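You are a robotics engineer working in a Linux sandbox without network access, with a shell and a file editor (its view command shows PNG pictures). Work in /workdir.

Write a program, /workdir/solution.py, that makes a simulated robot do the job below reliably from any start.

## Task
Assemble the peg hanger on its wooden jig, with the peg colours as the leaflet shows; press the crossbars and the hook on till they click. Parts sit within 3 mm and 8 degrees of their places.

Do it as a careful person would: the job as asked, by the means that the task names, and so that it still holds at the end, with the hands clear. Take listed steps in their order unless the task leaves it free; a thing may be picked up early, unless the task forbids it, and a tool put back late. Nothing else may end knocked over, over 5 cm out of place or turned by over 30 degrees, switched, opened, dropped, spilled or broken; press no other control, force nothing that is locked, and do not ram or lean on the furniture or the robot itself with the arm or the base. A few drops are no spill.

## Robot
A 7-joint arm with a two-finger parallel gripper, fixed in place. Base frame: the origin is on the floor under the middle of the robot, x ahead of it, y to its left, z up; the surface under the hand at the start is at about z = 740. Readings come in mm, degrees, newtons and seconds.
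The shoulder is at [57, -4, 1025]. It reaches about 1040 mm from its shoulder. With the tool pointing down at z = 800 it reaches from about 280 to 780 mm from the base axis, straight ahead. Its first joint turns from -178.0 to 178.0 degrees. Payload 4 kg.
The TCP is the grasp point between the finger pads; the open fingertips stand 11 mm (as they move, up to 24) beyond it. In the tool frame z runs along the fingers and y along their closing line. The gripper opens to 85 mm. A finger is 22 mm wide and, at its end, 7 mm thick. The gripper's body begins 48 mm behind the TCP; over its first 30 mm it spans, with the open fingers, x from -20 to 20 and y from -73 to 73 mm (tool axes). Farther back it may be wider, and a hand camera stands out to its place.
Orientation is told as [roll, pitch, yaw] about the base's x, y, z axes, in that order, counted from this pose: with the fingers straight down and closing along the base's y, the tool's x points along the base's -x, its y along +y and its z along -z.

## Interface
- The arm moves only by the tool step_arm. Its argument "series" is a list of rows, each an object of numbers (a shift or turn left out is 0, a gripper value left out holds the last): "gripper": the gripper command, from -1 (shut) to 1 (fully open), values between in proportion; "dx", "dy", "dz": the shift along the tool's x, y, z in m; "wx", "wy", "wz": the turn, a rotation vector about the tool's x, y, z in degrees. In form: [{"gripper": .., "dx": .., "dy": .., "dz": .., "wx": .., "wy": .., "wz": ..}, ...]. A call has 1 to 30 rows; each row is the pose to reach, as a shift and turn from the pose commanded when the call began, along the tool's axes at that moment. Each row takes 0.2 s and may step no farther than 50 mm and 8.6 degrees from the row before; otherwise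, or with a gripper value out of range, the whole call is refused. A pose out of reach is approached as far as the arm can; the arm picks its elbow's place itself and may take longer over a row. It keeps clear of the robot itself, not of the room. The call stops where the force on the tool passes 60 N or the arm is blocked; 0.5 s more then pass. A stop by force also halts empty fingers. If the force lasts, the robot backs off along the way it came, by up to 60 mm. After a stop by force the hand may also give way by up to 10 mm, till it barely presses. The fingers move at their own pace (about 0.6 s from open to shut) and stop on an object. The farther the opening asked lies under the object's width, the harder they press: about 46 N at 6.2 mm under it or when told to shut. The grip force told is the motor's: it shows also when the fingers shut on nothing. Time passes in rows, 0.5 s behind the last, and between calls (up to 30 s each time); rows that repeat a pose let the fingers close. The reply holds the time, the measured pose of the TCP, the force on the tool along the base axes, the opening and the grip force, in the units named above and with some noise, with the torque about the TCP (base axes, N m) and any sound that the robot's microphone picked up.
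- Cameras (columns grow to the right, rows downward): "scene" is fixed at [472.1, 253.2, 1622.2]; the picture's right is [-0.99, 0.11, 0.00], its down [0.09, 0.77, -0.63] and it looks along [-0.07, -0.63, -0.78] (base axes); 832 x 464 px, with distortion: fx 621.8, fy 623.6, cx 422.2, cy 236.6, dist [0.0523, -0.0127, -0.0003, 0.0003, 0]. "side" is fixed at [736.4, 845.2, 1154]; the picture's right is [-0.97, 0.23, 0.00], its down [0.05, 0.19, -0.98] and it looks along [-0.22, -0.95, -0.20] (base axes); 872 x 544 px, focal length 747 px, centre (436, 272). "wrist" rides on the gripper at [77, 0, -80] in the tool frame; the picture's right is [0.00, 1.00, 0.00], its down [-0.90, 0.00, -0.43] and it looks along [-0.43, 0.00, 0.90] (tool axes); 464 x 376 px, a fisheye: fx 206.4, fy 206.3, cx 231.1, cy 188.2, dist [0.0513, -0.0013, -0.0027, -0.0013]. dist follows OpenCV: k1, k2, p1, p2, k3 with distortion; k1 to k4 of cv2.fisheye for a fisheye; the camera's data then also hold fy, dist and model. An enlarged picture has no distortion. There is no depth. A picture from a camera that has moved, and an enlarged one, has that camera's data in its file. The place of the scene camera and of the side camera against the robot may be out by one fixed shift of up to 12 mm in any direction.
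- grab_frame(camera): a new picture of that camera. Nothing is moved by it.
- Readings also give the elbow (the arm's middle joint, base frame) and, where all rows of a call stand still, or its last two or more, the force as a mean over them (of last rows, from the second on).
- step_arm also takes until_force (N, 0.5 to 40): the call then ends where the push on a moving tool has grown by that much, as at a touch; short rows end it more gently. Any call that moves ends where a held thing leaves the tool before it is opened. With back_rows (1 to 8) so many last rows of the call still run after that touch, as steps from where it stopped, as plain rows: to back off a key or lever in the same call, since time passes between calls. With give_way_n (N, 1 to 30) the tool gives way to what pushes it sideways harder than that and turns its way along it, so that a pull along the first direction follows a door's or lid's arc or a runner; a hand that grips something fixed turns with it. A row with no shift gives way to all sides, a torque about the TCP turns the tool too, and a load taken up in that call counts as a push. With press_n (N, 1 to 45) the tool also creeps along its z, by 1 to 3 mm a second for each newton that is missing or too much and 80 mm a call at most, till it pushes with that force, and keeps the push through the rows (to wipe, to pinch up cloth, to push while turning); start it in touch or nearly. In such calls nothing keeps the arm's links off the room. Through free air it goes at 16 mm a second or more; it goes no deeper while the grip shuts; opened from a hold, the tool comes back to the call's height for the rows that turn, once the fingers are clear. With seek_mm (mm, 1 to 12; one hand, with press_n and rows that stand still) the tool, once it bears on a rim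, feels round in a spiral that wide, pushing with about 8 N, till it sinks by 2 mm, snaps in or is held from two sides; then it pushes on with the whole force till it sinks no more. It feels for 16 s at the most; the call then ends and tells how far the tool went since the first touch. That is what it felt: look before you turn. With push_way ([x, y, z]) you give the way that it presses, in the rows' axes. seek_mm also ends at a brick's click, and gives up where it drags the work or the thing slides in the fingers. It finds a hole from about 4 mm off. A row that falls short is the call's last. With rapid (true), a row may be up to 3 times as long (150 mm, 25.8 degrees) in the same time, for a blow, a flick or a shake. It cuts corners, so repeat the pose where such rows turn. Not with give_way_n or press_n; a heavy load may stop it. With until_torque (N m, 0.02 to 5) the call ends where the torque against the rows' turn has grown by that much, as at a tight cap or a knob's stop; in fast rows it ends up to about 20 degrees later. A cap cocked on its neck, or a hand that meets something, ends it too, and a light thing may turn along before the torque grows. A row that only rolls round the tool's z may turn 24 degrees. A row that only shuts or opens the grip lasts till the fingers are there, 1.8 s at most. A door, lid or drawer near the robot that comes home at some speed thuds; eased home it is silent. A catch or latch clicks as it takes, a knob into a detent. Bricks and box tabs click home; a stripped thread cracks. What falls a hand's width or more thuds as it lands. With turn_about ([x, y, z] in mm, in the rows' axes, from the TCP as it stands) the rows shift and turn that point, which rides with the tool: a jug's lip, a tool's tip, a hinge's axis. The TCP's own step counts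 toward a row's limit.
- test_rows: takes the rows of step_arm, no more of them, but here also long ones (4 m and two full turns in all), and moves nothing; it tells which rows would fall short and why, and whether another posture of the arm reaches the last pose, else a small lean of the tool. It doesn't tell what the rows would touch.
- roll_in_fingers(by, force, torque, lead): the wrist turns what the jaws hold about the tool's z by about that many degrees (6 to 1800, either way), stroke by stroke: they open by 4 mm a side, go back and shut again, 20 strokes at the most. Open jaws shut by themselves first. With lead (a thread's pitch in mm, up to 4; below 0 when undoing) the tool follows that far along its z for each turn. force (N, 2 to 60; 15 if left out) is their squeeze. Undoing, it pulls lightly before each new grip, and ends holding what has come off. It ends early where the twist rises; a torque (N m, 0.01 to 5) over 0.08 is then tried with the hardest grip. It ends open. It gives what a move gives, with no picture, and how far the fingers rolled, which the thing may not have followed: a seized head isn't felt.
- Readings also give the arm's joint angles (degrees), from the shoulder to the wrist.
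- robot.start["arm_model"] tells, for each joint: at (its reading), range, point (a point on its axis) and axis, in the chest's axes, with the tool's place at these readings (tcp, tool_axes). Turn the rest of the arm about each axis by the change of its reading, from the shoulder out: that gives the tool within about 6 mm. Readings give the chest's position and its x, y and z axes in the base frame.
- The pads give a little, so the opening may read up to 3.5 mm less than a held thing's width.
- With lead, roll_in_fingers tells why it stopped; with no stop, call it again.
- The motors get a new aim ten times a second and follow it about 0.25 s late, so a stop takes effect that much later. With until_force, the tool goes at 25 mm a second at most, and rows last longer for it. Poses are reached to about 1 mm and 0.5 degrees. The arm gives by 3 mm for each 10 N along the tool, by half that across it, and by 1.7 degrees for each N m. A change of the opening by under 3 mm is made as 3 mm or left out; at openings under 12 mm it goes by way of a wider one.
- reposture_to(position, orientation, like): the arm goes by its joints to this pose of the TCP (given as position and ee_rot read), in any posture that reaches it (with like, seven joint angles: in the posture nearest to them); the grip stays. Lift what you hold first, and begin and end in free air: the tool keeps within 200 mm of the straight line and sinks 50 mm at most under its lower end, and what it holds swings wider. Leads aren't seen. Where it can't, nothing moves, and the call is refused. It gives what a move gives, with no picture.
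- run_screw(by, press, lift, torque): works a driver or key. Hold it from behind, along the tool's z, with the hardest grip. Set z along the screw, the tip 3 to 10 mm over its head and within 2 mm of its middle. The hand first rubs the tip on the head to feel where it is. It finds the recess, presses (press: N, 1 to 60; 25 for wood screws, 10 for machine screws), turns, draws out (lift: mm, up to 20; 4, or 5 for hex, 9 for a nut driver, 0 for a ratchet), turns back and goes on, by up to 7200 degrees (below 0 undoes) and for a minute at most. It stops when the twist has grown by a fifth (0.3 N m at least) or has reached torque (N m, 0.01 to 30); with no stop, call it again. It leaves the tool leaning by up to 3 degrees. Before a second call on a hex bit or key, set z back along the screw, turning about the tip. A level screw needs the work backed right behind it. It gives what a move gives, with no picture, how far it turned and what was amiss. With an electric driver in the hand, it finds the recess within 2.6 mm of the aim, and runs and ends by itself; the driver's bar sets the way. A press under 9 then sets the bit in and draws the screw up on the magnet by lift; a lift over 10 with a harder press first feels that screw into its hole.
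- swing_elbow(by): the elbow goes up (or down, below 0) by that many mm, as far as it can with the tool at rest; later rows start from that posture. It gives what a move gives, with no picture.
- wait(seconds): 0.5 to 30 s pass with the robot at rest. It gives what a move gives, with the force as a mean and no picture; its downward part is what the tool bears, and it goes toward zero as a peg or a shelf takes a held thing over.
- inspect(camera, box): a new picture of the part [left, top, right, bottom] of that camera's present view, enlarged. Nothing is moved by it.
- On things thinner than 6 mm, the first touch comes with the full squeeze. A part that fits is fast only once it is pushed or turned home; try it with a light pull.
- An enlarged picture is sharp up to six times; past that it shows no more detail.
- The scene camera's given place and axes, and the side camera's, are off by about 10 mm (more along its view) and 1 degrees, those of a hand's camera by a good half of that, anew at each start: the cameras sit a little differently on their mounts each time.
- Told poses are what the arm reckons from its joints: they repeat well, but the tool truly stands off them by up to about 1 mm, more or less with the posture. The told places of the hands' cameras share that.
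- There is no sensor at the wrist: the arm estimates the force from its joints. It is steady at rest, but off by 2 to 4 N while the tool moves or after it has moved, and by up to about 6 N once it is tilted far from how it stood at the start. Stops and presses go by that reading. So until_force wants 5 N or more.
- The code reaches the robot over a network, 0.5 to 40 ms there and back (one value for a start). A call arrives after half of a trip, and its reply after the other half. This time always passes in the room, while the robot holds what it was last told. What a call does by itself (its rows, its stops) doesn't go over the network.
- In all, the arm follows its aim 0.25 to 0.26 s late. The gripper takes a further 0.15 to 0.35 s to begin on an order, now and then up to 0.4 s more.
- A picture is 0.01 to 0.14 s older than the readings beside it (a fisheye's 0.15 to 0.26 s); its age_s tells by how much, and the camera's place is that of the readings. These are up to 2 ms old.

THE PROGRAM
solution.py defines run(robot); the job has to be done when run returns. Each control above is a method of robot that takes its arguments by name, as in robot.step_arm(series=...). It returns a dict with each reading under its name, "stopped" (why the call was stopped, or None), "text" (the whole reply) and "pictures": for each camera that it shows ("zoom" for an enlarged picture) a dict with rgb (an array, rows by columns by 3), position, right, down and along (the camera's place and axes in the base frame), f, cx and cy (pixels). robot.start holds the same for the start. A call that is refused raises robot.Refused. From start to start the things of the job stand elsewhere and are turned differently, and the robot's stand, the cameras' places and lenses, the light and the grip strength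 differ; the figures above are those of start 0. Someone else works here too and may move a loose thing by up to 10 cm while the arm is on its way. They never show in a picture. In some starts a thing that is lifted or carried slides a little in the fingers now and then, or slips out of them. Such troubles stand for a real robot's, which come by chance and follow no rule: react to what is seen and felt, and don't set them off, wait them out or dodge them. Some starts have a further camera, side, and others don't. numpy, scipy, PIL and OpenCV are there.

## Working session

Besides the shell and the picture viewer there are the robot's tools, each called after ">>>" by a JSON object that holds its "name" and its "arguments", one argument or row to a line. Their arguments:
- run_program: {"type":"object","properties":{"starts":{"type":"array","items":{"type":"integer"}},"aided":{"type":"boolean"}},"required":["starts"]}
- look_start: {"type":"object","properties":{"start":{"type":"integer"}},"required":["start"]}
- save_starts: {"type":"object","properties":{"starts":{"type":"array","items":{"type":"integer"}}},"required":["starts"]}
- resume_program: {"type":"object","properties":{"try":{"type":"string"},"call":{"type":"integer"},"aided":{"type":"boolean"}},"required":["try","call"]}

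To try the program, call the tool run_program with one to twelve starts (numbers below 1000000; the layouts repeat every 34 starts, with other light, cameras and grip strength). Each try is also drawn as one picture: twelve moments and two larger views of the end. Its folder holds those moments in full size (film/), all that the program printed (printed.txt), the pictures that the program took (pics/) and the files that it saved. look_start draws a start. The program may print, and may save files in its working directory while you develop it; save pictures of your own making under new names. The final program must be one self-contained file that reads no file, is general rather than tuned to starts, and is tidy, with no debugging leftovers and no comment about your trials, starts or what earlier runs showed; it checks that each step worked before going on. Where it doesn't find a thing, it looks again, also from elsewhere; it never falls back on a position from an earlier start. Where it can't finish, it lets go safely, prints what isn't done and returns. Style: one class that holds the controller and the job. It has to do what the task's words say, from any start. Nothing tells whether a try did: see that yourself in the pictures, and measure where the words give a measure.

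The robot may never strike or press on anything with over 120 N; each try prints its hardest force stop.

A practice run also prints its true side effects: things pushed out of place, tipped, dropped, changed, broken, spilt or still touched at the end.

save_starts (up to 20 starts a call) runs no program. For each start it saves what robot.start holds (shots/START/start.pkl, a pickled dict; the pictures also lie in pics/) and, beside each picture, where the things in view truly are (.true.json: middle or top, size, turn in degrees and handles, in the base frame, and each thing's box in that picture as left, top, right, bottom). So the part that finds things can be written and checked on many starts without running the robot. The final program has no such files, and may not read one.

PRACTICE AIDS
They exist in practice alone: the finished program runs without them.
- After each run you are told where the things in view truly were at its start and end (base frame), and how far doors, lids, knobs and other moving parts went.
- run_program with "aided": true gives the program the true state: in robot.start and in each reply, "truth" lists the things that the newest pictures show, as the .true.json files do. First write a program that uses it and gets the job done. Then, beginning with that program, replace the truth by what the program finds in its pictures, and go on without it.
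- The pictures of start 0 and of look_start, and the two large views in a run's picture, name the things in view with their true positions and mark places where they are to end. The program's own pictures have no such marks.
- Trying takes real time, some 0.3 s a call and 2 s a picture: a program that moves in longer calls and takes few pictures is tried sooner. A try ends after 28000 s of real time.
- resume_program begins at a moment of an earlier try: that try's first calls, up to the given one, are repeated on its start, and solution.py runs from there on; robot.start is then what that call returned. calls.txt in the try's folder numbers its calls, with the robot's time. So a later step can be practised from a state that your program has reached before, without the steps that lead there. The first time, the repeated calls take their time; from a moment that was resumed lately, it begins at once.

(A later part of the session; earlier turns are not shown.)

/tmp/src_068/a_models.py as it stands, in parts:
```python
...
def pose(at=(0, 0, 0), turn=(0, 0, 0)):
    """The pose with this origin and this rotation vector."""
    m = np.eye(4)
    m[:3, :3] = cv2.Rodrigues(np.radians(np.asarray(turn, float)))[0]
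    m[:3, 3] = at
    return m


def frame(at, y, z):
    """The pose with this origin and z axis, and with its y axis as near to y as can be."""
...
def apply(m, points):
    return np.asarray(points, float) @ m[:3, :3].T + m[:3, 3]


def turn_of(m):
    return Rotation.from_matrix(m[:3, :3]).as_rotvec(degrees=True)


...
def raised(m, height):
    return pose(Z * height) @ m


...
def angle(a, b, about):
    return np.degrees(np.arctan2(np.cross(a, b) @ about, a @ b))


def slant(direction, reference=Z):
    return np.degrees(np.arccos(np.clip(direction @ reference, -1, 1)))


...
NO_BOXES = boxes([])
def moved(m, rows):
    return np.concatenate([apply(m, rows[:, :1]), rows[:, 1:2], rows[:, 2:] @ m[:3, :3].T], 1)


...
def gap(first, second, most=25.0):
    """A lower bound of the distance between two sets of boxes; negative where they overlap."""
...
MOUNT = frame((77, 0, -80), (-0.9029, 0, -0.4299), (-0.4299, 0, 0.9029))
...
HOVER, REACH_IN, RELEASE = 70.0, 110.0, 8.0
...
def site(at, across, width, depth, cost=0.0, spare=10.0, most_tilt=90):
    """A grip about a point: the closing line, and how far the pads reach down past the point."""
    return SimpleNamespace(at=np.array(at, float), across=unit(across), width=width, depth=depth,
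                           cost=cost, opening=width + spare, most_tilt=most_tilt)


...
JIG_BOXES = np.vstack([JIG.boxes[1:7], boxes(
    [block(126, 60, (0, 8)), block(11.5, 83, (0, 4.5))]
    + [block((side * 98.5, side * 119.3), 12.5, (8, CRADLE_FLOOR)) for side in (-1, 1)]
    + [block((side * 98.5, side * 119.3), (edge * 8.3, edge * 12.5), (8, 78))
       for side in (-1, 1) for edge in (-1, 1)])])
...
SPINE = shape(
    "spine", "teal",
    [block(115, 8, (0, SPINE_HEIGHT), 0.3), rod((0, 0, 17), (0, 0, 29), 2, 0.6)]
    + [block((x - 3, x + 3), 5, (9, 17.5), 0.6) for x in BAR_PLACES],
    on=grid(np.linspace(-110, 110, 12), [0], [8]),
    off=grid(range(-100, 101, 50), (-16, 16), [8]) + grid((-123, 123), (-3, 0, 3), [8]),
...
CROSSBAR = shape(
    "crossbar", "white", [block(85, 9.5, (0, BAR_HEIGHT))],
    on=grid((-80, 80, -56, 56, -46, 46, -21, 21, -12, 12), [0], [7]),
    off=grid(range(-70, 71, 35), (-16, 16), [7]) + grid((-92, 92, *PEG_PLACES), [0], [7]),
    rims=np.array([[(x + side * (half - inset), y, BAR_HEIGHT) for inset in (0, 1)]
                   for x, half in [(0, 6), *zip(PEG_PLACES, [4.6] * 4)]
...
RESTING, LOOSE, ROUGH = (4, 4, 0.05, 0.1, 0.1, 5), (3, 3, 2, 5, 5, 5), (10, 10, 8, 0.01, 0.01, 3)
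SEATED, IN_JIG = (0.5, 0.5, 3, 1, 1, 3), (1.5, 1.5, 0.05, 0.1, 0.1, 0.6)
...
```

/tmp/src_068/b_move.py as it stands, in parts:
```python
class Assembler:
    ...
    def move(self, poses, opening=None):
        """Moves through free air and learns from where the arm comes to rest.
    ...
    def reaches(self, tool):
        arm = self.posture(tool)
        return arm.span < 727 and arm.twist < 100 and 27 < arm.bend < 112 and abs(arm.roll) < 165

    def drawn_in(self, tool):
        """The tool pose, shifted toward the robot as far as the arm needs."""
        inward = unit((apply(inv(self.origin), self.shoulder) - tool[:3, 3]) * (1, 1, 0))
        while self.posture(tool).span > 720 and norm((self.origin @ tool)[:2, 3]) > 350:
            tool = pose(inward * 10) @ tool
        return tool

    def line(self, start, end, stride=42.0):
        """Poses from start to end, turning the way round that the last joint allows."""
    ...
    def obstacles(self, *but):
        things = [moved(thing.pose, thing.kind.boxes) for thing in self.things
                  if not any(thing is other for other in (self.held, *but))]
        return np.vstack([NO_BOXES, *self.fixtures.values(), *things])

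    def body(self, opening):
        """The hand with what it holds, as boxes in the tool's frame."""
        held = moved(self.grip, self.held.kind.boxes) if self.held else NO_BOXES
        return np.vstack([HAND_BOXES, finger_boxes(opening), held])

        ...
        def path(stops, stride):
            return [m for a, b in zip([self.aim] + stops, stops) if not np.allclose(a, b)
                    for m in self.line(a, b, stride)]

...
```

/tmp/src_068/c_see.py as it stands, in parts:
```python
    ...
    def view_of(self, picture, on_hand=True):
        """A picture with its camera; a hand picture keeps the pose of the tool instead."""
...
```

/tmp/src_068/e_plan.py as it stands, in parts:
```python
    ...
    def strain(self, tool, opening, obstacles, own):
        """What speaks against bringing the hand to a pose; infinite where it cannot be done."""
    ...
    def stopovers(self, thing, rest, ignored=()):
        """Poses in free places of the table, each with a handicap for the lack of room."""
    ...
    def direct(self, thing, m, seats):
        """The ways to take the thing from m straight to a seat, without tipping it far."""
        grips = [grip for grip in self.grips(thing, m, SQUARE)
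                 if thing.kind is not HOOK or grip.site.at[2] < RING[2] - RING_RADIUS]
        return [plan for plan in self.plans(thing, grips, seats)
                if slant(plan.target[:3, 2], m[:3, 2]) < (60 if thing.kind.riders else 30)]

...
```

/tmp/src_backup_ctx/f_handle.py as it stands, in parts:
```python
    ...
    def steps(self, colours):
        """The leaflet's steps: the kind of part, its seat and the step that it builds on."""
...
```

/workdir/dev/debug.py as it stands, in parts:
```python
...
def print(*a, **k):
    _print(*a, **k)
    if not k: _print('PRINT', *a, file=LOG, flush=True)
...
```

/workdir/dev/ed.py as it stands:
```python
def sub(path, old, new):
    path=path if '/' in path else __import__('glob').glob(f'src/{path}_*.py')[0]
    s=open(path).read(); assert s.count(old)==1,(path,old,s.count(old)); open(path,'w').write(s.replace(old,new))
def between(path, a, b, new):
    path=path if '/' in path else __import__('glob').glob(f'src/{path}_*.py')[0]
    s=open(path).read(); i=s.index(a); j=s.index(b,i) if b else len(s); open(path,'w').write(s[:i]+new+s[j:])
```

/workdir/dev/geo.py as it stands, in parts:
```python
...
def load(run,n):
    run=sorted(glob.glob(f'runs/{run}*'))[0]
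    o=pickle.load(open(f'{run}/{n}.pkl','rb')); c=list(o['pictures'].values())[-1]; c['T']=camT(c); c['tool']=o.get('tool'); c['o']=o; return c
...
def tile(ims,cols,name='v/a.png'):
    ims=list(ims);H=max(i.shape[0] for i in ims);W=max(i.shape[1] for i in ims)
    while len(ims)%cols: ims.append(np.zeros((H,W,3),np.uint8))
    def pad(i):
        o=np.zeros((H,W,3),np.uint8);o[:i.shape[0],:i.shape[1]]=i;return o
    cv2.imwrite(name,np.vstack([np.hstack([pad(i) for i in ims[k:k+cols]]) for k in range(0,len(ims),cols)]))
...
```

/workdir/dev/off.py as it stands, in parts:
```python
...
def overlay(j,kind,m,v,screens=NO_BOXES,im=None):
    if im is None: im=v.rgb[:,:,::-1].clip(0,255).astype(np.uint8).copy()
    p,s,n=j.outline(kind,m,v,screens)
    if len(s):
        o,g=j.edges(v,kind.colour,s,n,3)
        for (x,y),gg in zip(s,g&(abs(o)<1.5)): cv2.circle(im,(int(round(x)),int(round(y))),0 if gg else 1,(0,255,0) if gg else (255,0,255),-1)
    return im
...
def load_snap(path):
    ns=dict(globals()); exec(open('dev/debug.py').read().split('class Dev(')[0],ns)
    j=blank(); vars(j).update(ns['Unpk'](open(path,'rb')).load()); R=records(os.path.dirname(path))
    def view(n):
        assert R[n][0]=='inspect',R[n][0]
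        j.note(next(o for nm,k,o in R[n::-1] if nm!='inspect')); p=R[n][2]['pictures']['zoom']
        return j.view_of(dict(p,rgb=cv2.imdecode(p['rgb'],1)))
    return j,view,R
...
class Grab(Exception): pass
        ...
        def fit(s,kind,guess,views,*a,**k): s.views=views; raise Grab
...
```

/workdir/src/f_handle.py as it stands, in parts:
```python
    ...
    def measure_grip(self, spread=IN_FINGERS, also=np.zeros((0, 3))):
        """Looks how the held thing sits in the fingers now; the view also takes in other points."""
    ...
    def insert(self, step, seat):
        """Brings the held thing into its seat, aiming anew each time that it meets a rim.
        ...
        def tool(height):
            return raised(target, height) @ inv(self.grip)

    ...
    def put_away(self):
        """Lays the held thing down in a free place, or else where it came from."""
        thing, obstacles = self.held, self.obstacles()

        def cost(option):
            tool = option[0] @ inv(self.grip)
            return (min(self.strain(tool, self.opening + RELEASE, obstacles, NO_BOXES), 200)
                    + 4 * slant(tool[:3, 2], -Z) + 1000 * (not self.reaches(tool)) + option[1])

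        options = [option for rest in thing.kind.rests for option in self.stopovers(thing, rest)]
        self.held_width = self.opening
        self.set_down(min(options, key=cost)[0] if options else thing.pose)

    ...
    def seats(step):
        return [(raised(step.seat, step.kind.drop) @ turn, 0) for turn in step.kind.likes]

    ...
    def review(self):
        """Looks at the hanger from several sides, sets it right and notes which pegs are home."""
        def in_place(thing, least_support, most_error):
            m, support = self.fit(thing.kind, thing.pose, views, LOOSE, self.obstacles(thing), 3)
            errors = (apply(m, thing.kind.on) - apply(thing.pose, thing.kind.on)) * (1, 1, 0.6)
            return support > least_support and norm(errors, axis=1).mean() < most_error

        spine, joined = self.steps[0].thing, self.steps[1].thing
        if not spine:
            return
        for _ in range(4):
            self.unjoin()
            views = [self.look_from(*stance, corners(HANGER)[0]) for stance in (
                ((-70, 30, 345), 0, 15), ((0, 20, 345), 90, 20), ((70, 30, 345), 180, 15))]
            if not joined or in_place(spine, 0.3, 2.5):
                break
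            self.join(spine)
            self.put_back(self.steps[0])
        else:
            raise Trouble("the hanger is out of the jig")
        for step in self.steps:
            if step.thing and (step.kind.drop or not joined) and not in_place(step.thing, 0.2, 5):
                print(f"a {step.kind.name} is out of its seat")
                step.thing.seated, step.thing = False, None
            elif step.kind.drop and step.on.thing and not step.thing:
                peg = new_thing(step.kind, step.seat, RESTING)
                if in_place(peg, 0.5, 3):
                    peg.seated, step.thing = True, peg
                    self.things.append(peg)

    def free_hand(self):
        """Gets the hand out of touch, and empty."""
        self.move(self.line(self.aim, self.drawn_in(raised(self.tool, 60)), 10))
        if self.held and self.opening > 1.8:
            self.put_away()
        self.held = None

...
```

>>> {"name": "run_program", "arguments": {
  "starts": [463,465]
}}

```text
start 463: the program ran to its end; ended at 791 s after 431 calls; force stops 0; side effects: none; picture: runs/071_start463/film.png
truly, at the start (base frame, mm): hanger spine middle [824.0, -255.0, 754.0], turned -54.0 degrees; red peg middle [343.0, -555.0, 779.0], turned -135.0 degrees; red peg middle [343.0, -498.0, 779.0], turned -135.0 degrees; red peg middle [315.0, -640.0, 779.0], turned -135.0 degrees; red peg middle [315.0, -583.0, 779.0], turned -135.0 degrees; yellow peg middle [258.0, -583.0, 779.0], turned -135.0 degrees; yellow peg middle [400.0, -555.0, 779.0], turned -135.0 degrees; yellow peg middle [315.0, -527.0, 779.0], turned -135.0 degrees; yellow peg middle [343.0, -612.0, 779.0], turned -135.0 degrees; blue peg middle [371.0, -583.0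, 779.0], turned -135.0 degrees; blue peg middle [287.0, -555.0, 779.0], turned -135.0 degrees; blue peg middle [371.0, -527.0, 779.0], turned -135.0 degrees; blue peg middle [287.0, -612.0, 779.0], turned -135.0 degrees; white crossbar middle [590.0, -290.0, 744.0], turned -128.0 degrees; white crossbar middle [657.0, -273.0, 744.0], turned -126.0 degrees; white crossbar middle [712.0, -231.0, 744.0], turned -137.0 degrees
truly, at the end (base frame, mm): hanger spine middle [538.0, -431.0, 824.0], turned -135.0 degrees; red peg middle [615.0, -401.0, 805.0], turned 45.0 degrees; red peg middle [639.0, -427.0, 805.0], turned -135.0 degrees; red peg middle [543.0, -330.0, 805.0], turned -134.0 degrees; red peg middle [568.0, -355.0, 805.0], turned -136.0 degrees; yellow peg middle [490.0, -383.0, 805.0], turned -134.0 degrees; yellow peg middle [586.0, -479.0, 805.0], turned -135.0 degrees; yellow peg middle [562.0, -455.0, 805.0], turned -135.0 degrees; yellow peg middle [515.0, -408.0, 805.0], turned -135.0 degrees; blue peg middle [508.0, -507.0, 805.0], turned -136.0 degrees; blue peg middle [462.0, -461.0, 805.0], turned -135.0 degrees; blue peg middle [533.0, -532.0, 805.0], turned -135.0 degrees; blue peg middle [438.0, -436.0, 805.0], turned -135.0 degrees; white crossbar middle [591.0, -378.0, 824.0], turned -135.0 degrees; white crossbar middle [485.0, -484.0, 824.0], turned -135.0 degrees; white crossbar middle [538.0, -431.0, 824.0], turned -135.0 degrees
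The hanger is assembled.
calls 431 cpu 93 clock 791.1

start 465: the program ran to its end; ended at 869 s after 457 calls; force stops 1, the hardest at 60 N; side effects: none; picture: runs/071_start465/film.png
truly, at the start (base frame, mm): hanger spine middle [617.0, -198.0, 754.0], turned -43.0 degrees; red peg middle [166.0, -520.0, 779.0], turned -135.0 degrees; red peg middle [166.0, -463.0, 779.0], turned -135.0 degrees; red peg middle [138.0, -605.0, 779.0], turned -135.0 degrees; red peg middle [138.0, -548.0, 779.0], turned -135.0 degrees; yellow peg middle [82.0, -548.0, 779.0], turned -135.0 degrees; yellow peg middle [223.0, -520.0, 779.0], turned -135.0 degrees; yellow peg middle [138.0, -491.0, 779.0], turned -135.0 degrees; yellow peg middle [166.0, -576.0, 779.0], turned -135.0 degrees; blue peg middle [195.0, -548.0, 779.0], turned -135.0 degrees; blue peg middle [110.0, -520.0, 779.0], turned -135.0 degrees; blue peg middle [195.0, -491.0, 779.0], turned -135.0 degrees; blue peg middle [110.0, -576.0, 779.0], turned -135.0 degrees; white crossbar middle [505.0, -261.0, 744.0], turned 46.0 degrees; white crossbar middle [690.0, -212.0, 744.0], turned 43.0 degrees; white crossbar middle [548.0, -219.0, 744.0], turned -118.0 degrees
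truly, at the end (base frame, mm): hanger spine middle [361.0, -396.0, 824.0], turned -135.0 degrees; red peg middle [438.0, -366.0, 805.0], turned -135.0 degrees; red peg middle [462.0, -391.0, 805.0], turned -135.0 degrees; red peg middle [366.0, -295.0, 805.0], turned -135.0 degrees; red peg middle [391.0, -320.0, 805.0], turned -136.0 degrees; yellow peg middle [313.0, -348.0, 805.0], turned -135.0 degrees; yellow peg middle [409.0, -444.0, 805.0], turned -135.0 degrees; yellow peg middle [384.0, -419.0, 805.0], turned -135.0 degrees; yellow peg middle [338.0, -373.0, 805.0], turned -135.0 degrees; blue peg middle [332.0, -472.0, 805.0], turned -135.0 degrees; blue peg middle [285.0, -426.0, 805.0], turned -135.0 degrees; blue peg middle [356.0, -497.0, 805.0], turned -135.0 degrees; blue peg middle [260.0, -401.0, 805.0], turned -135.0 degrees; white crossbar middle [361.0, -396.0, 824.0], turned 45.0 degrees; white crossbar middle [308.0, -449.0, 824.0], turned 45.0 degrees; white crossbar middle [414.0, -343.0, 824.0], turned -135.0 degrees
The hanger is assembled.
calls 457 cpu 106 clock 868.7
```

```bash
cd /workdir && grep -n -B14 -A8 -E "passed|60 N|over 6" runs/071_start465/log.txt | cut -c1-210 | head -50; python - <<'E'
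import cv2,glob
fs=sorted(glob.glob('/workdir/runs/070_start463/pics/*.png'))
import sys; sys.path.insert(0,'/workdir/dev'); from geo import tile
tile([cv2.imread(f) for f in fs[-3:]],3)
for f in fs[-3:]: print(open(f[:-4]+'.json').read()[:420].replace('\n','').replace('  ',''))
E
```

```text
161-#107  step3  [75 -0.6 107.2] psi 90 lean 1 err [-0.4 -0 9.4] 0.5 F [-2 4 17] op 18.8  
162-#108  step3  [75 -0.6 107.1] psi 90 lean 1 err [-0.4 -0 12.3] 0.5 F [-3 5 23] op 18.8  
163-#109  step3  [75 -0.6 107] psi 90 lean 1 err [-0.4 -0 15.2] 0.5 F [-4 7 28] op 18.8  
164-#110  step2  [75 -0.6 107.3] psi 90 lean 1 err [0 -0 1.8] 0.1 F [1 1 5] op 18.8  
165-#111  step3 g27 [75 -0.5 107.4] psi 90 lean 1 err [0 0.1 1.9] 0.0 F [2 0 0] op 27.2  
166-#112  step8  [75.3 0.3 177.4] psi 90 lean 1 err [-0 -0.2 0] 0.0 F [0 1 0] op 27.2  
167-#113  fit77 crossbar v1 sup 0.99 [74.8 -0.6 81.3][-0.1 0 90] d [-0.4 0.1 1.2] [-0.1 -0 -0]
168-#113 PRESS_HOME
169-#114  step16 g18 [75 -0.4 182] psi -180 lean 0 err [-0.2 0.3 -0] 0.3 F [1 1 0] op 18.4  
170-#115  step3  [75.2 -0.9 177.3] psi -180 lean 0 err [0 -0.2 0.3] 0.3 F [1 0 0] op 18.0  
171-#116  step22 uf [75.4 -0.5 113.1] psi -180 lean 0 err [0.2 0.1 4.1] 0.3 F [-1 0 2] op 18.4 stopped in row 20: the force on the tool chan ["stopped in row 20: the force on the tool changed by as much as was 
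172-#117  step3  [75.4 -0.8 113] psi -180 lean 0 err [-0 -0.3 2.9] 0.1 F [-1 1 6] op 18.4  
173-#118  step3  [75.5 -0.9 112.9] psi -180 lean 0 err [0.1 -0.4 5.8] 0.1 F [-2 2 12] op 18.4  
174-#119  step3  [75.5 -1 112.8] psi -180 lean 0 err [0.1 -0.5 8.7] 0.1 F [-4 3 17] op 18.8  
175:#120  step3  [75.9 -5.1 112.2] psi -180 lean 0 err [0.5 -4.6 11.1] 0.3 F [0 1 2] op 18.0 stopped in row 3: the force on the tool passe ['heard: snap', 'stops so far: 1, the hardest at 60 N', 'stopped in row
176:#121  step1  [75.8 -5.2 112.1] psi -180 lean 0 err [-0.1 -0.1 1.4] 0.0 F [0 2 4] op 18.0  ['stops so far: 1, the hardest at 60 N']
177:#122  step6  [75.8 -0.1 181.6] psi -180 lean 0 err [0.6 0.6 -0.4] 0.2 F [0 0 0] op 18.0  ['stops so far: 1, the hardest at 60 N']
178-#122 PICK crossbar [197.1 -6.8 -0][-0 0 90.5] site [0 0 4] w 19 side 1 tilt 0 0 0 cost 0 -> [0 0 80][0 0 90]
179:#123  step17 g29 [196.5 -6.8 95.7] psi 90 lean 0 err [-0.6 -0.1 -0.2] 0.1 F [1 1 0] op 28.8  ['stops so far: 1, the hardest at 60 N']
180-#124  fit78 crossbar v1 sup 0.99 [197 -6.8 -0][-0 0 90.5] d [-0.1 -0.1 -0] [-0 0 0]
181:#125  step3  [196.8 -6.6 85.1] psi 90 lean 0 err [-0.2 0.2 -0.8] 0.2 F [0 0 0] op 28.8  ['stops so far: 1, the hardest at 60 N']
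182:#126  step17 uf [196.7 -7 26.2] psi 90 lean 0 err [-0.3 -0.2 0.3] 0.2 F [1 1 0] op 28.8  ['stops so far: 1, the hardest at 60 N']
183:#127  step3 g0 [196.7 -7 26.3] psi 90 lean 0 err [-0.3 -0.2 0.4] 0.2 F [1 1 0] op 18.8  ['stops so far: 1, the hardest at 60 N']
184:#128  step7  [196.4 -7 65.7] psi 90 lean 0 err [-0.6 -0.2 -0.2] 0.1 F [1 1 0] op 18.8  ['stops so far: 1, the hardest at 60 N']
185-#128 INSERT crossbar
186:#129  step10  [0.5 -0.5 141.9] psi 90 lean 0 err [0.5 -0.3 0.6] 0.3 F [1 1 0] op 18.8  ['stops so far: 1, the hardest at 60 N']
187-#130  fit79 crossbar v1 sup 0.88 [-0.1 0.3 26.6][-0 180 -0.5] d [0 0.2 0.3] [-0 -0.2 0]
188-#131  fit80 spine v1 sup 0.86 [0.2 -0.5 70][0 -0 -0] d [0.2 -0.5 -0] [0 -0 -0]
189:#132  step3  [0.7 -0.1 130] psi 90 lean 0 err [0.3 0.5 0.4] 0.2 F [1 -1 0] op 18.8  ['stops so far: 1, the hardest at 60 N']
190:#133  step9 uf [0.7 -0.6 121.8] psi 90 lean 0 err [0.4 0 0.2] 0.2 F [0 0 0] op 18.8  ['stops so far: 1, the hardest at 60 N']
191:#134  step12 uf [0.8 -0.9 107.5] psi 90 lean 0 err [0.1 -0.3 3.4] 0.3 F [0 2 6] op 18.8  ['stops so far: 1, the hardest at 60 N']
192-#134   in at [-0.4 -0.1 0.9][0 0.3 0]
193:#135  step3  [0.7 -0.9 107.5] psi 90 lean 0 err [0 -0.2 6.4] 0.3 F [-1 3 11] op 18.8  ['stops so far: 1, the hardest at 60 N']
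194:#136  step3  [0.7 -0.9 107.4] psi 90 lean 0 err [0 -0.2 9.3] 0.3 F [-2 4 16] op 18.8  ['stops so far: 1, the hardest at 60 N']
195:#137  step3  [0.7 -0.9 107.3] psi 90 lean 0 err [0 -0.2 12.2] 0.4 F [-3 6 22] op 18.8  ['stops so far: 1, the hardest at 60 N']
196:#138  step3  [0.4 -0.4 106.2] psi 90 lean 0 err [-0.3 0.3 14.1] 0.4 F [-5 7 26] op 18.8  ['heard: snap', 'stops so far: 1, the hardest at 60 N']
197:#139  step2  [0.4 -0.2 106.2] psi 90 lean 1 err [0 0.1 1.5] 0.1 F [0 1 5] op 18.8  ['stops so far: 1, the hardest at 60 N']
198:#140  step3 g27 [0.6 -0.2 104.6] psi 90 lean 1 err [0.2 0.2 -0.1] 0.1 F [0 1 0] op 27.2  ['stops so far: 1, the hardest at 60 N']
199:#141  step7  [0.9 0.7 175] psi 90 lean 1 err [0.4 0.2 0.4] 0.0 F [1 2 -1] op 27.2  ['stops so far: 1, the hardest at 60 N']
200-#141 PICK crossbar [362.4 -102.9 -0][0 0 87.6] site [0 0 4] w 19 side 1 tilt 0 0 0 cost 0 -> [-75 0 80][0 0 90]
201:#142  step14 g29 [363.1 -102.7 96] psi 88 lean 0 err [0.7 0.2 0.1] 0.3 F [1 0 -1] op 30.4  ['stops so far: 1, the hardest at 60 N']
202-#143  fit81 crossbar v1 sup 0.95 [362.4 -102.9 -0][-0 0.1 87.6] d [0.1 0 -0] [-0.1 0 0]
203:#144  step3  [362.5 -102.4 86] psi 88 lean 0 err [0 0.3 0.1] 0.2 F [0 0 -1] op 30.4  ['stops so far: 1, the hardest at 60 N']
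204:#145  step18 uf [361.9 -102.8 26.4] psi 88 lean 0 err [-0.6 0 0.5] 0.3 F [0 0 0] op 30.4  ['stops so far: 1, the hardest at 60 N']
205:#146  step3 g0 [362 -102.9 25.7] psi 88 lean 0 err [-0.4 -0.1 -0.2] 0.3 F [0 0 0] op 18.8  ['stops so far: 1, the hardest at 60 N']
206:#147  step7  [361.9 -102.3 65.7] psi 88 lean 0 err [-0.5 0.5 -0.2] 0.3 F [0 0 -1] op 18.8  ['stops so far: 1, the hardest at 60 N']
207-#147 INSERT crossbar
208:#148  step16  [-75.2 0.2 140.5] psi 90 lean 0 err [-0.2 0.3 -0.2] 0.3 F [1 -1 -1] op 18.8  ['stops so far: 1, the hardest at 60 N']
209-#149  fit82 crossbar v1 sup 0.99 [0 0.1 25.9][-0 179.9 0.3] d [0.1 0.2 0.2] [-0 -0.1 0]
210-#150  fit83 spine v1 sup 0.76 [0.4 -0.6 70][-0 0 0.1] d [0.4 -0.6 -0] [-0 0 0.1]
{"position": [597.3, -320.8, 923.0], "right": [-0.1162, -0.9933, -0.0009], "down": [-0.8968, 0.1045, 0.4299], "along": [-0.4269, 0.0507, -0.9029], "f": 340.0, "cx": 223.4, "cy": 386.6, "age_s": 0.207}
{"position": [609.2, -396.2, 959.7], "right": [-0.7034, -0.7108, -0.0032], "down": [-0.643, 0.6344, 0.4291], "along": [-0.303, 0.3038, -0.9032], "f": 253.2, "cx": 222.4, "cy": 312.2, "age_s": 0.184}
{"position": [609.2, -396.2, 959.9], "right": [-0.7033, -0.7109, -0.0032], "down": [-0.6432, 0.6343, 0.4289], "along": [-0.3029, 0.3037, -0.9033], "f": 288.5, "cx": 102.2, "cy": 316.8, "age_s": 0.179}
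```

View /workdir/v/a.png

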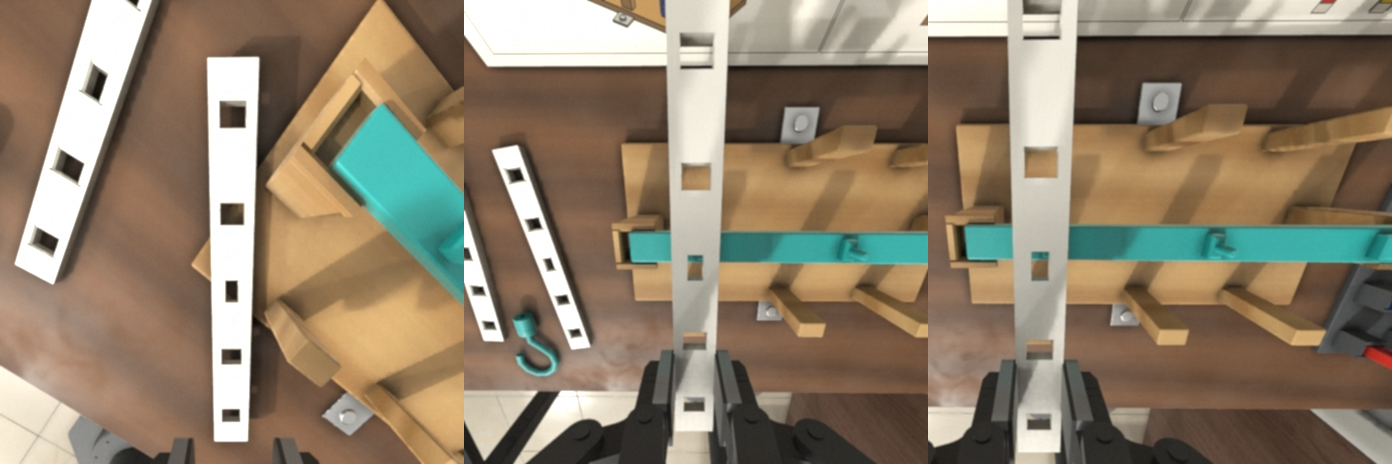

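```bash
cd /workdir && ls runs/071_start463 | grep snap | tr '\n' ' '; grep -m4 PICK runs/071_start463/log.txt | cut -c1-90; cat > /tmp/r.py <<'E'
exec(open('dev/off.py').read())
j,view,R=load_snap(sys.argv[1])
def pv(n,opening):
    f=f'runs/070_start463/pics/{n}_zoom'; p=json.load(open(f+'.json')); p['rgb']=cv2.imread(f+'.png')[:,:,::-1].copy()
    cam=inv(j.origin)@frame(p['position'],p['down'],p['along']); j.tool=cam@inv(MOUNT); j.opening=opening
    # told camera place uses the told mount
    return j.view_of(p)
bar=min((t for t in j.things if t.kind is CROSSBAR),key=lambda t:t.pose[0,3])
v=pv(132,29); print('tool',j.tool[:3,3],angle(Y,j.tool[:3,1],Z))
best=max((j.fit(CROSSBAR,pose((x,y,8),Z*a),[v],LOOSE,JIG_BOXES,8) for x in (110,120,130) for y in (40,50,60) for a in (-42,-38)),key=lambda r:r[1]); print(best[1],best[0][:3,3],turn_of(best[0]))
bar.pose=best[0]; bar.spread=LOOSE
P=j.direct(bar,bar.pose,j.seats(j.steps[1]))
for p in P: print(p.site.at,p.side,p.tilt,p.cost)
p=P[0]; j.held,j.grip,j.held_width=bar,p.hold,18.8
v1=pv(138,18.8); j.look=lambda *a:v1; print('tool',j.tool[:3,3]); print('hold',j.grip[:3,3],turn_of(j.grip))
j.measure_grip(); print('grip',j.grip[:3,3],turn_of(j.grip))
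v2=pv(139,18.8); sp=j.steps[0].thing
scr=np.vstack([j.obstacles(sp), moved(j.tool,j.body(j.opening))])
m,s=j.fit(SPINE,sp.pose,[v2],IN_JIG,scr,3); print(s,m[:3,3])
tile([overlay(j,CROSSBAR,j.tool@j.grip,v1),overlay(j,SPINE,m,v2,scr)],2)
obst=j.obstacles()
opts=[o for rest in CROSSBAR.rests for o in j.stopovers(bar,rest)]
print(len(opts),[ (round(min(200,j.strain(o[0]@inv(j.grip),26.8,obst,NO_BOXES))),round(gap(moved(raised(o[0]@inv(j.grip),40),j.body(18.8)),obst))) for o in opts[:40]])
E
python /tmp/r.py runs/071_start463/snap76.pkl
```

```text
snap121.pkl snap139.pkl snap160.pkl snap181.pkl snap201.pkl snap224.pkl snap245.pkl snap263.pkl snap281.pkl snap302.pkl snap325.pkl snap343.pkl snap361.pkl snap382.pkl snap39.pkl snap393.pkl snap425.pkl snap51.pkl snap68.pkl snap99.pkl #39 PICK hook [-22.5 78.6 9.5][-94.9 -4.6 4.2] site [0 0 10] w 16 side -1 tilt 10 0 0 cost
#51 PICK spine [326.4 -78.1 -0][-0 0 80.6] site [25 0 5] w 16 side 1 tilt 20 0 0 cost 15 -
#68 PICK crossbar [136.7 62.4 -0][-0 -0 -82.6] site [-20 0 4] w 19 side -1 tilt 4 0 0 cost
#99 PICK crossbar [264.2 18.4 -0][-0 0 87.6] site [0 0 4] w 19 side 1 tilt 0 0 0 cost 0 ->Traceback (most recent call last):
  File "/tmp/r.py", line 2, in <module>
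    j,view,R=load_snap(sys.argv[1])
             ~~~~~~~~~^^^^^^^^^^^^^
  File "<string>", line 49, in load_snap
FileNotFoundError: [Errno 2] No such file or directory: 'runs/071_start463/snap76.pkl'
```

```bash
cd /workdir && python /tmp/r.py runs/071_start463/snap68.pkl
```

```text
tool [72.9 95.8 103.6] 128.33463658904034
0.8790060907367208 [103.5 56.5 8.9] [-0.4 0 -51.6]
[-50 0 4] -1 0 25.28803918789033
[-50 0 4] 1 4 37.36297375798973
tool [75.5 50.5 140.3]
hold [50 0 25.9] [180 0 0]
grip [49.7 0 26.6] [-179.9 0.3 -4.3]
0.13117772496072588 [-0 0 70]
118 [(200, -24), (200, -24), (200, 22), (200, 21), (200, 22), (200, 21), (200, -24), (200, -24), (200, 25), (200, 25), (200, -34), (200, 5), (200, -3), (200, 10), (200, -9), (200, -34), (200, -24), (200, -24), (200, 25), (200, 25), (200, -34), (200, -38), (200, -26), (200, -38), (200, -14), (200, -5), (200, -1), (200, 15), (200, -9), (200, -34), (200, -33), (200, 9), (200, -7), (200, 16), (200, 9), (200, 25), (200, -24), (200, -24), (200, -42), (200, -59)]
```

View /workdir/v/a.png

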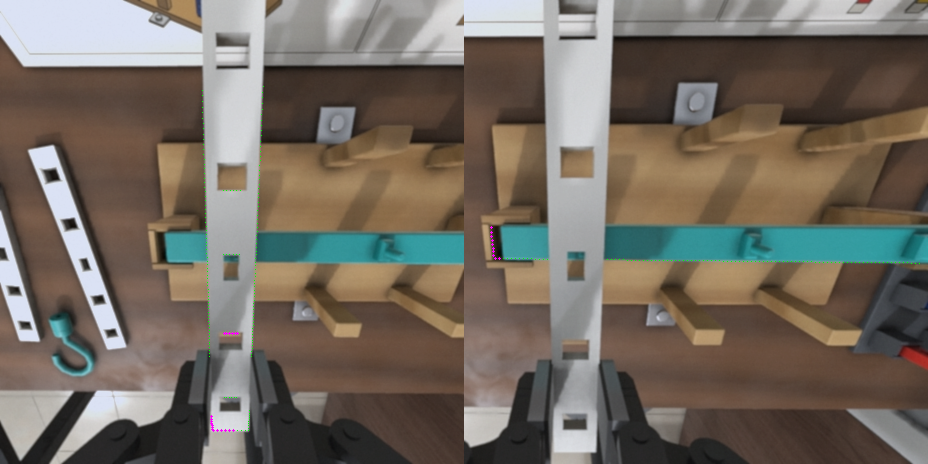

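```bash
cd /workdir && cat > /tmp/e.py <<'E'
exec(open('dev/ed.py').read())
sub('f','''            return (min(self.strain(tool, self.opening + RELEASE, obstacles, NO_BOXES), 200)
                    + 4 * slant(tool[:3, 2], -Z) + 1000 * (not self.reaches(tool)) + option[1])
''','''            strains = [self.strain(raised(tool, height), opening, obstacles, NO_BOXES)
                       for height in (0, 8, 40)]
            return (np.minimum(strains, 200).sum() + 4 * slant(tool[:3, 2], -Z)
                    + 1000 * (not self.reaches(tool)) + option[1])
''')
sub('f','''        thing, obstacles = self.held, self.obstacles()

        def cost''','''        thing, obstacles, opening = self.held, self.obstacles(), self.opening + RELEASE

        def cost''')
sub('f','''        self.move(self.line(self.aim, self.drawn_in(raised(self.tool, 60)), 10))
''','''        rise = np.clip(260 - self.tool[2, 3], 0, 60)
        self.move(self.line(self.aim, self.drawn_in(raised(self.tool, rise)), 10))
''')
sub('f','''        def in_place(thing, least_support, most_error):
''','''        def in_place(thing, least_support, most_error=2.5):
''')
sub('f','''            if not joined or in_place(spine, 0.3, 2.5):
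''','''            if not joined or in_place(spine, 0.3):
''')
sub('f','''        for step in self.steps:
            if step.thing and (step.kind.drop or not joined) and not in_place(step.thing, 0.2, 5):
''','''        if not (joined or in_place(spine, 0.3)):
            print("the spine is out of its seat")
            spine.seated, self.steps[0].thing = False, None
        for step in self.steps:
            if step.kind.drop and step.thing and not in_place(step.thing, 0.2, 5):
''')
E
python /tmp/e.py; awk 'length>100' src/*.py; sed -n '/def review/,/def free_hand/p' src/f_handle.py; ls runs/070_start463/pics | grep json | sed -n 24,30p
cat > /tmp/r2.py <<'E'
exec(open('/tmp/r.py').read().split('bar=min')[0])
ns=[int(f[:3]) for f in sorted(os.listdir('runs/070_start463/pics')) if f.endswith('zoom.json')]; print(ns)
sp=j.steps[0].thing
k=len(ns)-3-9-3
V=[pv(n,85) for n in ns[k:k+3]]
for reach in (3,8):
    m,s=j.fit(SPINE,sp.pose,V,LOOSE,j.obstacles(sp),reach); e=(apply(m,SPINE.on)-apply(sp.pose,SPINE.on))*(1,1,.6); print(s,m[:3,3],turn_of(m),norm(e,axis=1).mean())
E
python /tmp/r2.py runs/071_start463/snap68.pkl
```

```text
    def review(self):
        """Looks at the hanger from several sides, sets it right and notes which pegs are home."""
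        def in_place(thing, least_support, most_error=2.5):
            m, support = self.fit(thing.kind, thing.pose, views, LOOSE, self.obstacles(thing), 3)
            errors = (apply(m, thing.kind.on) - apply(thing.pose, thing.kind.on)) * (1, 1, 0.6)
            return support > least_support and norm(errors, axis=1).mean() < most_error

        spine, joined = self.steps[0].thing, self.steps[1].thing
        if not spine:
            return
        for _ in range(4):
            self.unjoin()
            views = [self.look_from(*stance, corners(HANGER)[0]) for stance in (
                ((-70, 30, 345), 0, 15), ((0, 20, 345), 90, 20), ((70, 30, 345), 180, 15))]
            if not joined or in_place(spine, 0.3):
                break
            self.join(spine)
            self.put_back(self.steps[0])
        else:
            raise Trouble("the hanger is out of the jig")
        if not (joined or in_place(spine, 0.3)):
            print("the spine is out of its seat")
            spine.seated, self.steps[0].thing = False, None
        for step in self.steps:
            if step.kind.drop and step.thing and not in_place(step.thing, 0.2, 5):
                print(f"a {step.kind.name} is out of its seat")
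                step.thing.seated, step.thing = False, None
            elif step.kind.drop and step.on.thing and not step.thing:
                peg = new_thing(step.kind, step.seat, RESTING)
                if in_place(peg, 0.5, 3):
                    peg.seated, step.thing = True, peg
                    self.things.append(peg)

    def free_hand(self):
066_zoom.json
074_zoom.json
075_zoom.json
082_zoom.json
083_zoom.json
092_zoom.json
095_zoom.json
[4, 6, 9, 11, 14, 16, 19, 21, 24, 27, 29, 31, 34, 36, 38, 41, 43, 45, 48, 51, 66, 74, 75, 82, 83, 92, 95, 104, 107, 109, 111, 114, 116, 118, 120, 122, 125, 127, 129, 132, 138, 139]
0.7705254967363775 [-1 -0.8 71.5] [-1 1.9 0.2] 1.7698998703299573
0.9907708973249467 [-4.5 -0.5 72.6] [-0.4 1.6 0.2] 4.7036164247886445
```

```bash
cd /workdir && wc -l src/*.py && grep -n "def in_place" -A 32 src/f_handle.py && cat /tmp/r2.py
```

```text
  495 src/a_models.py
  189 src/b_move.py
  237 src/c_see.py
  239 src/d_survey.py
  158 src/e_plan.py
  542 src/f_handle.py
    4 src/z_end.py
 1864 total
425:        def in_place(thing, least_support, most_error=2.5):
426-            m, support = self.fit(thing.kind, thing.pose, views, LOOSE, self.obstacles(thing), 3)
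427-            errors = (apply(m, thing.kind.on) - apply(thing.pose, thing.kind.on)) * (1, 1, 0.6)
428-            return support > least_support and norm(errors, axis=1).mean() < most_error
429-
430-        spine, joined = self.steps[0].thing, self.steps[1].thing
431-        if not spine:
432-            return
433-        for _ in range(4):
434-            self.unjoin()
435-            views = [self.look_from(*stance, corners(HANGER)[0]) for stance in (
436-                ((-70, 30, 345), 0, 15), ((0, 20, 345), 90, 20), ((70, 30, 345), 180, 15))]
437-            if not joined or in_place(spine, 0.3):
438-                break
439-            self.join(spine)
440-            self.put_back(self.steps[0])
441-        else:
442-            raise Trouble("the hanger is out of the jig")
443-        if not (joined or in_place(spine, 0.3)):
444-            print("the spine is out of its seat")
445-            spine.seated, self.steps[0].thing = False, None
446-        for step in self.steps:
447-            if step.kind.drop and step.thing and not in_place(step.thing, 0.2, 5):
448-                print(f"a {step.kind.name} is out of its seat")
449-                step.thing.seated, step.thing = False, None
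450-            elif step.kind.drop and step.on.thing and not step.thing:
451-                peg = new_thing(step.kind, step.seat, RESTING)
452-                if in_place(peg, 0.5, 3):
453-                    peg.seated, step.thing = True, peg
454-                    self.things.append(peg)
455-
456-    def free_hand(self):
457-        """Gets the hand out of touch, and empty."""
exec(open('/tmp/r.py').read().split('bar=min')[0])
ns=[int(f[:3]) for f in sorted(os.listdir('runs/070_start463/pics')) if f.endswith('zoom.json')]; print(ns)
sp=j.steps[0].thing
k=len(ns)-3-9-3
V=[pv(n,85) for n in ns[k:k+3]]
for reach in (3,8):
    m,s=j.fit(SPINE,sp.pose,V,LOOSE,j.obstacles(sp),reach); e=(apply(m,SPINE.on)-apply(sp.pose,SPINE.on))*(1,1,.6); print(s,m[:3,3],turn_of(m),norm(e,axis=1).mean())
```

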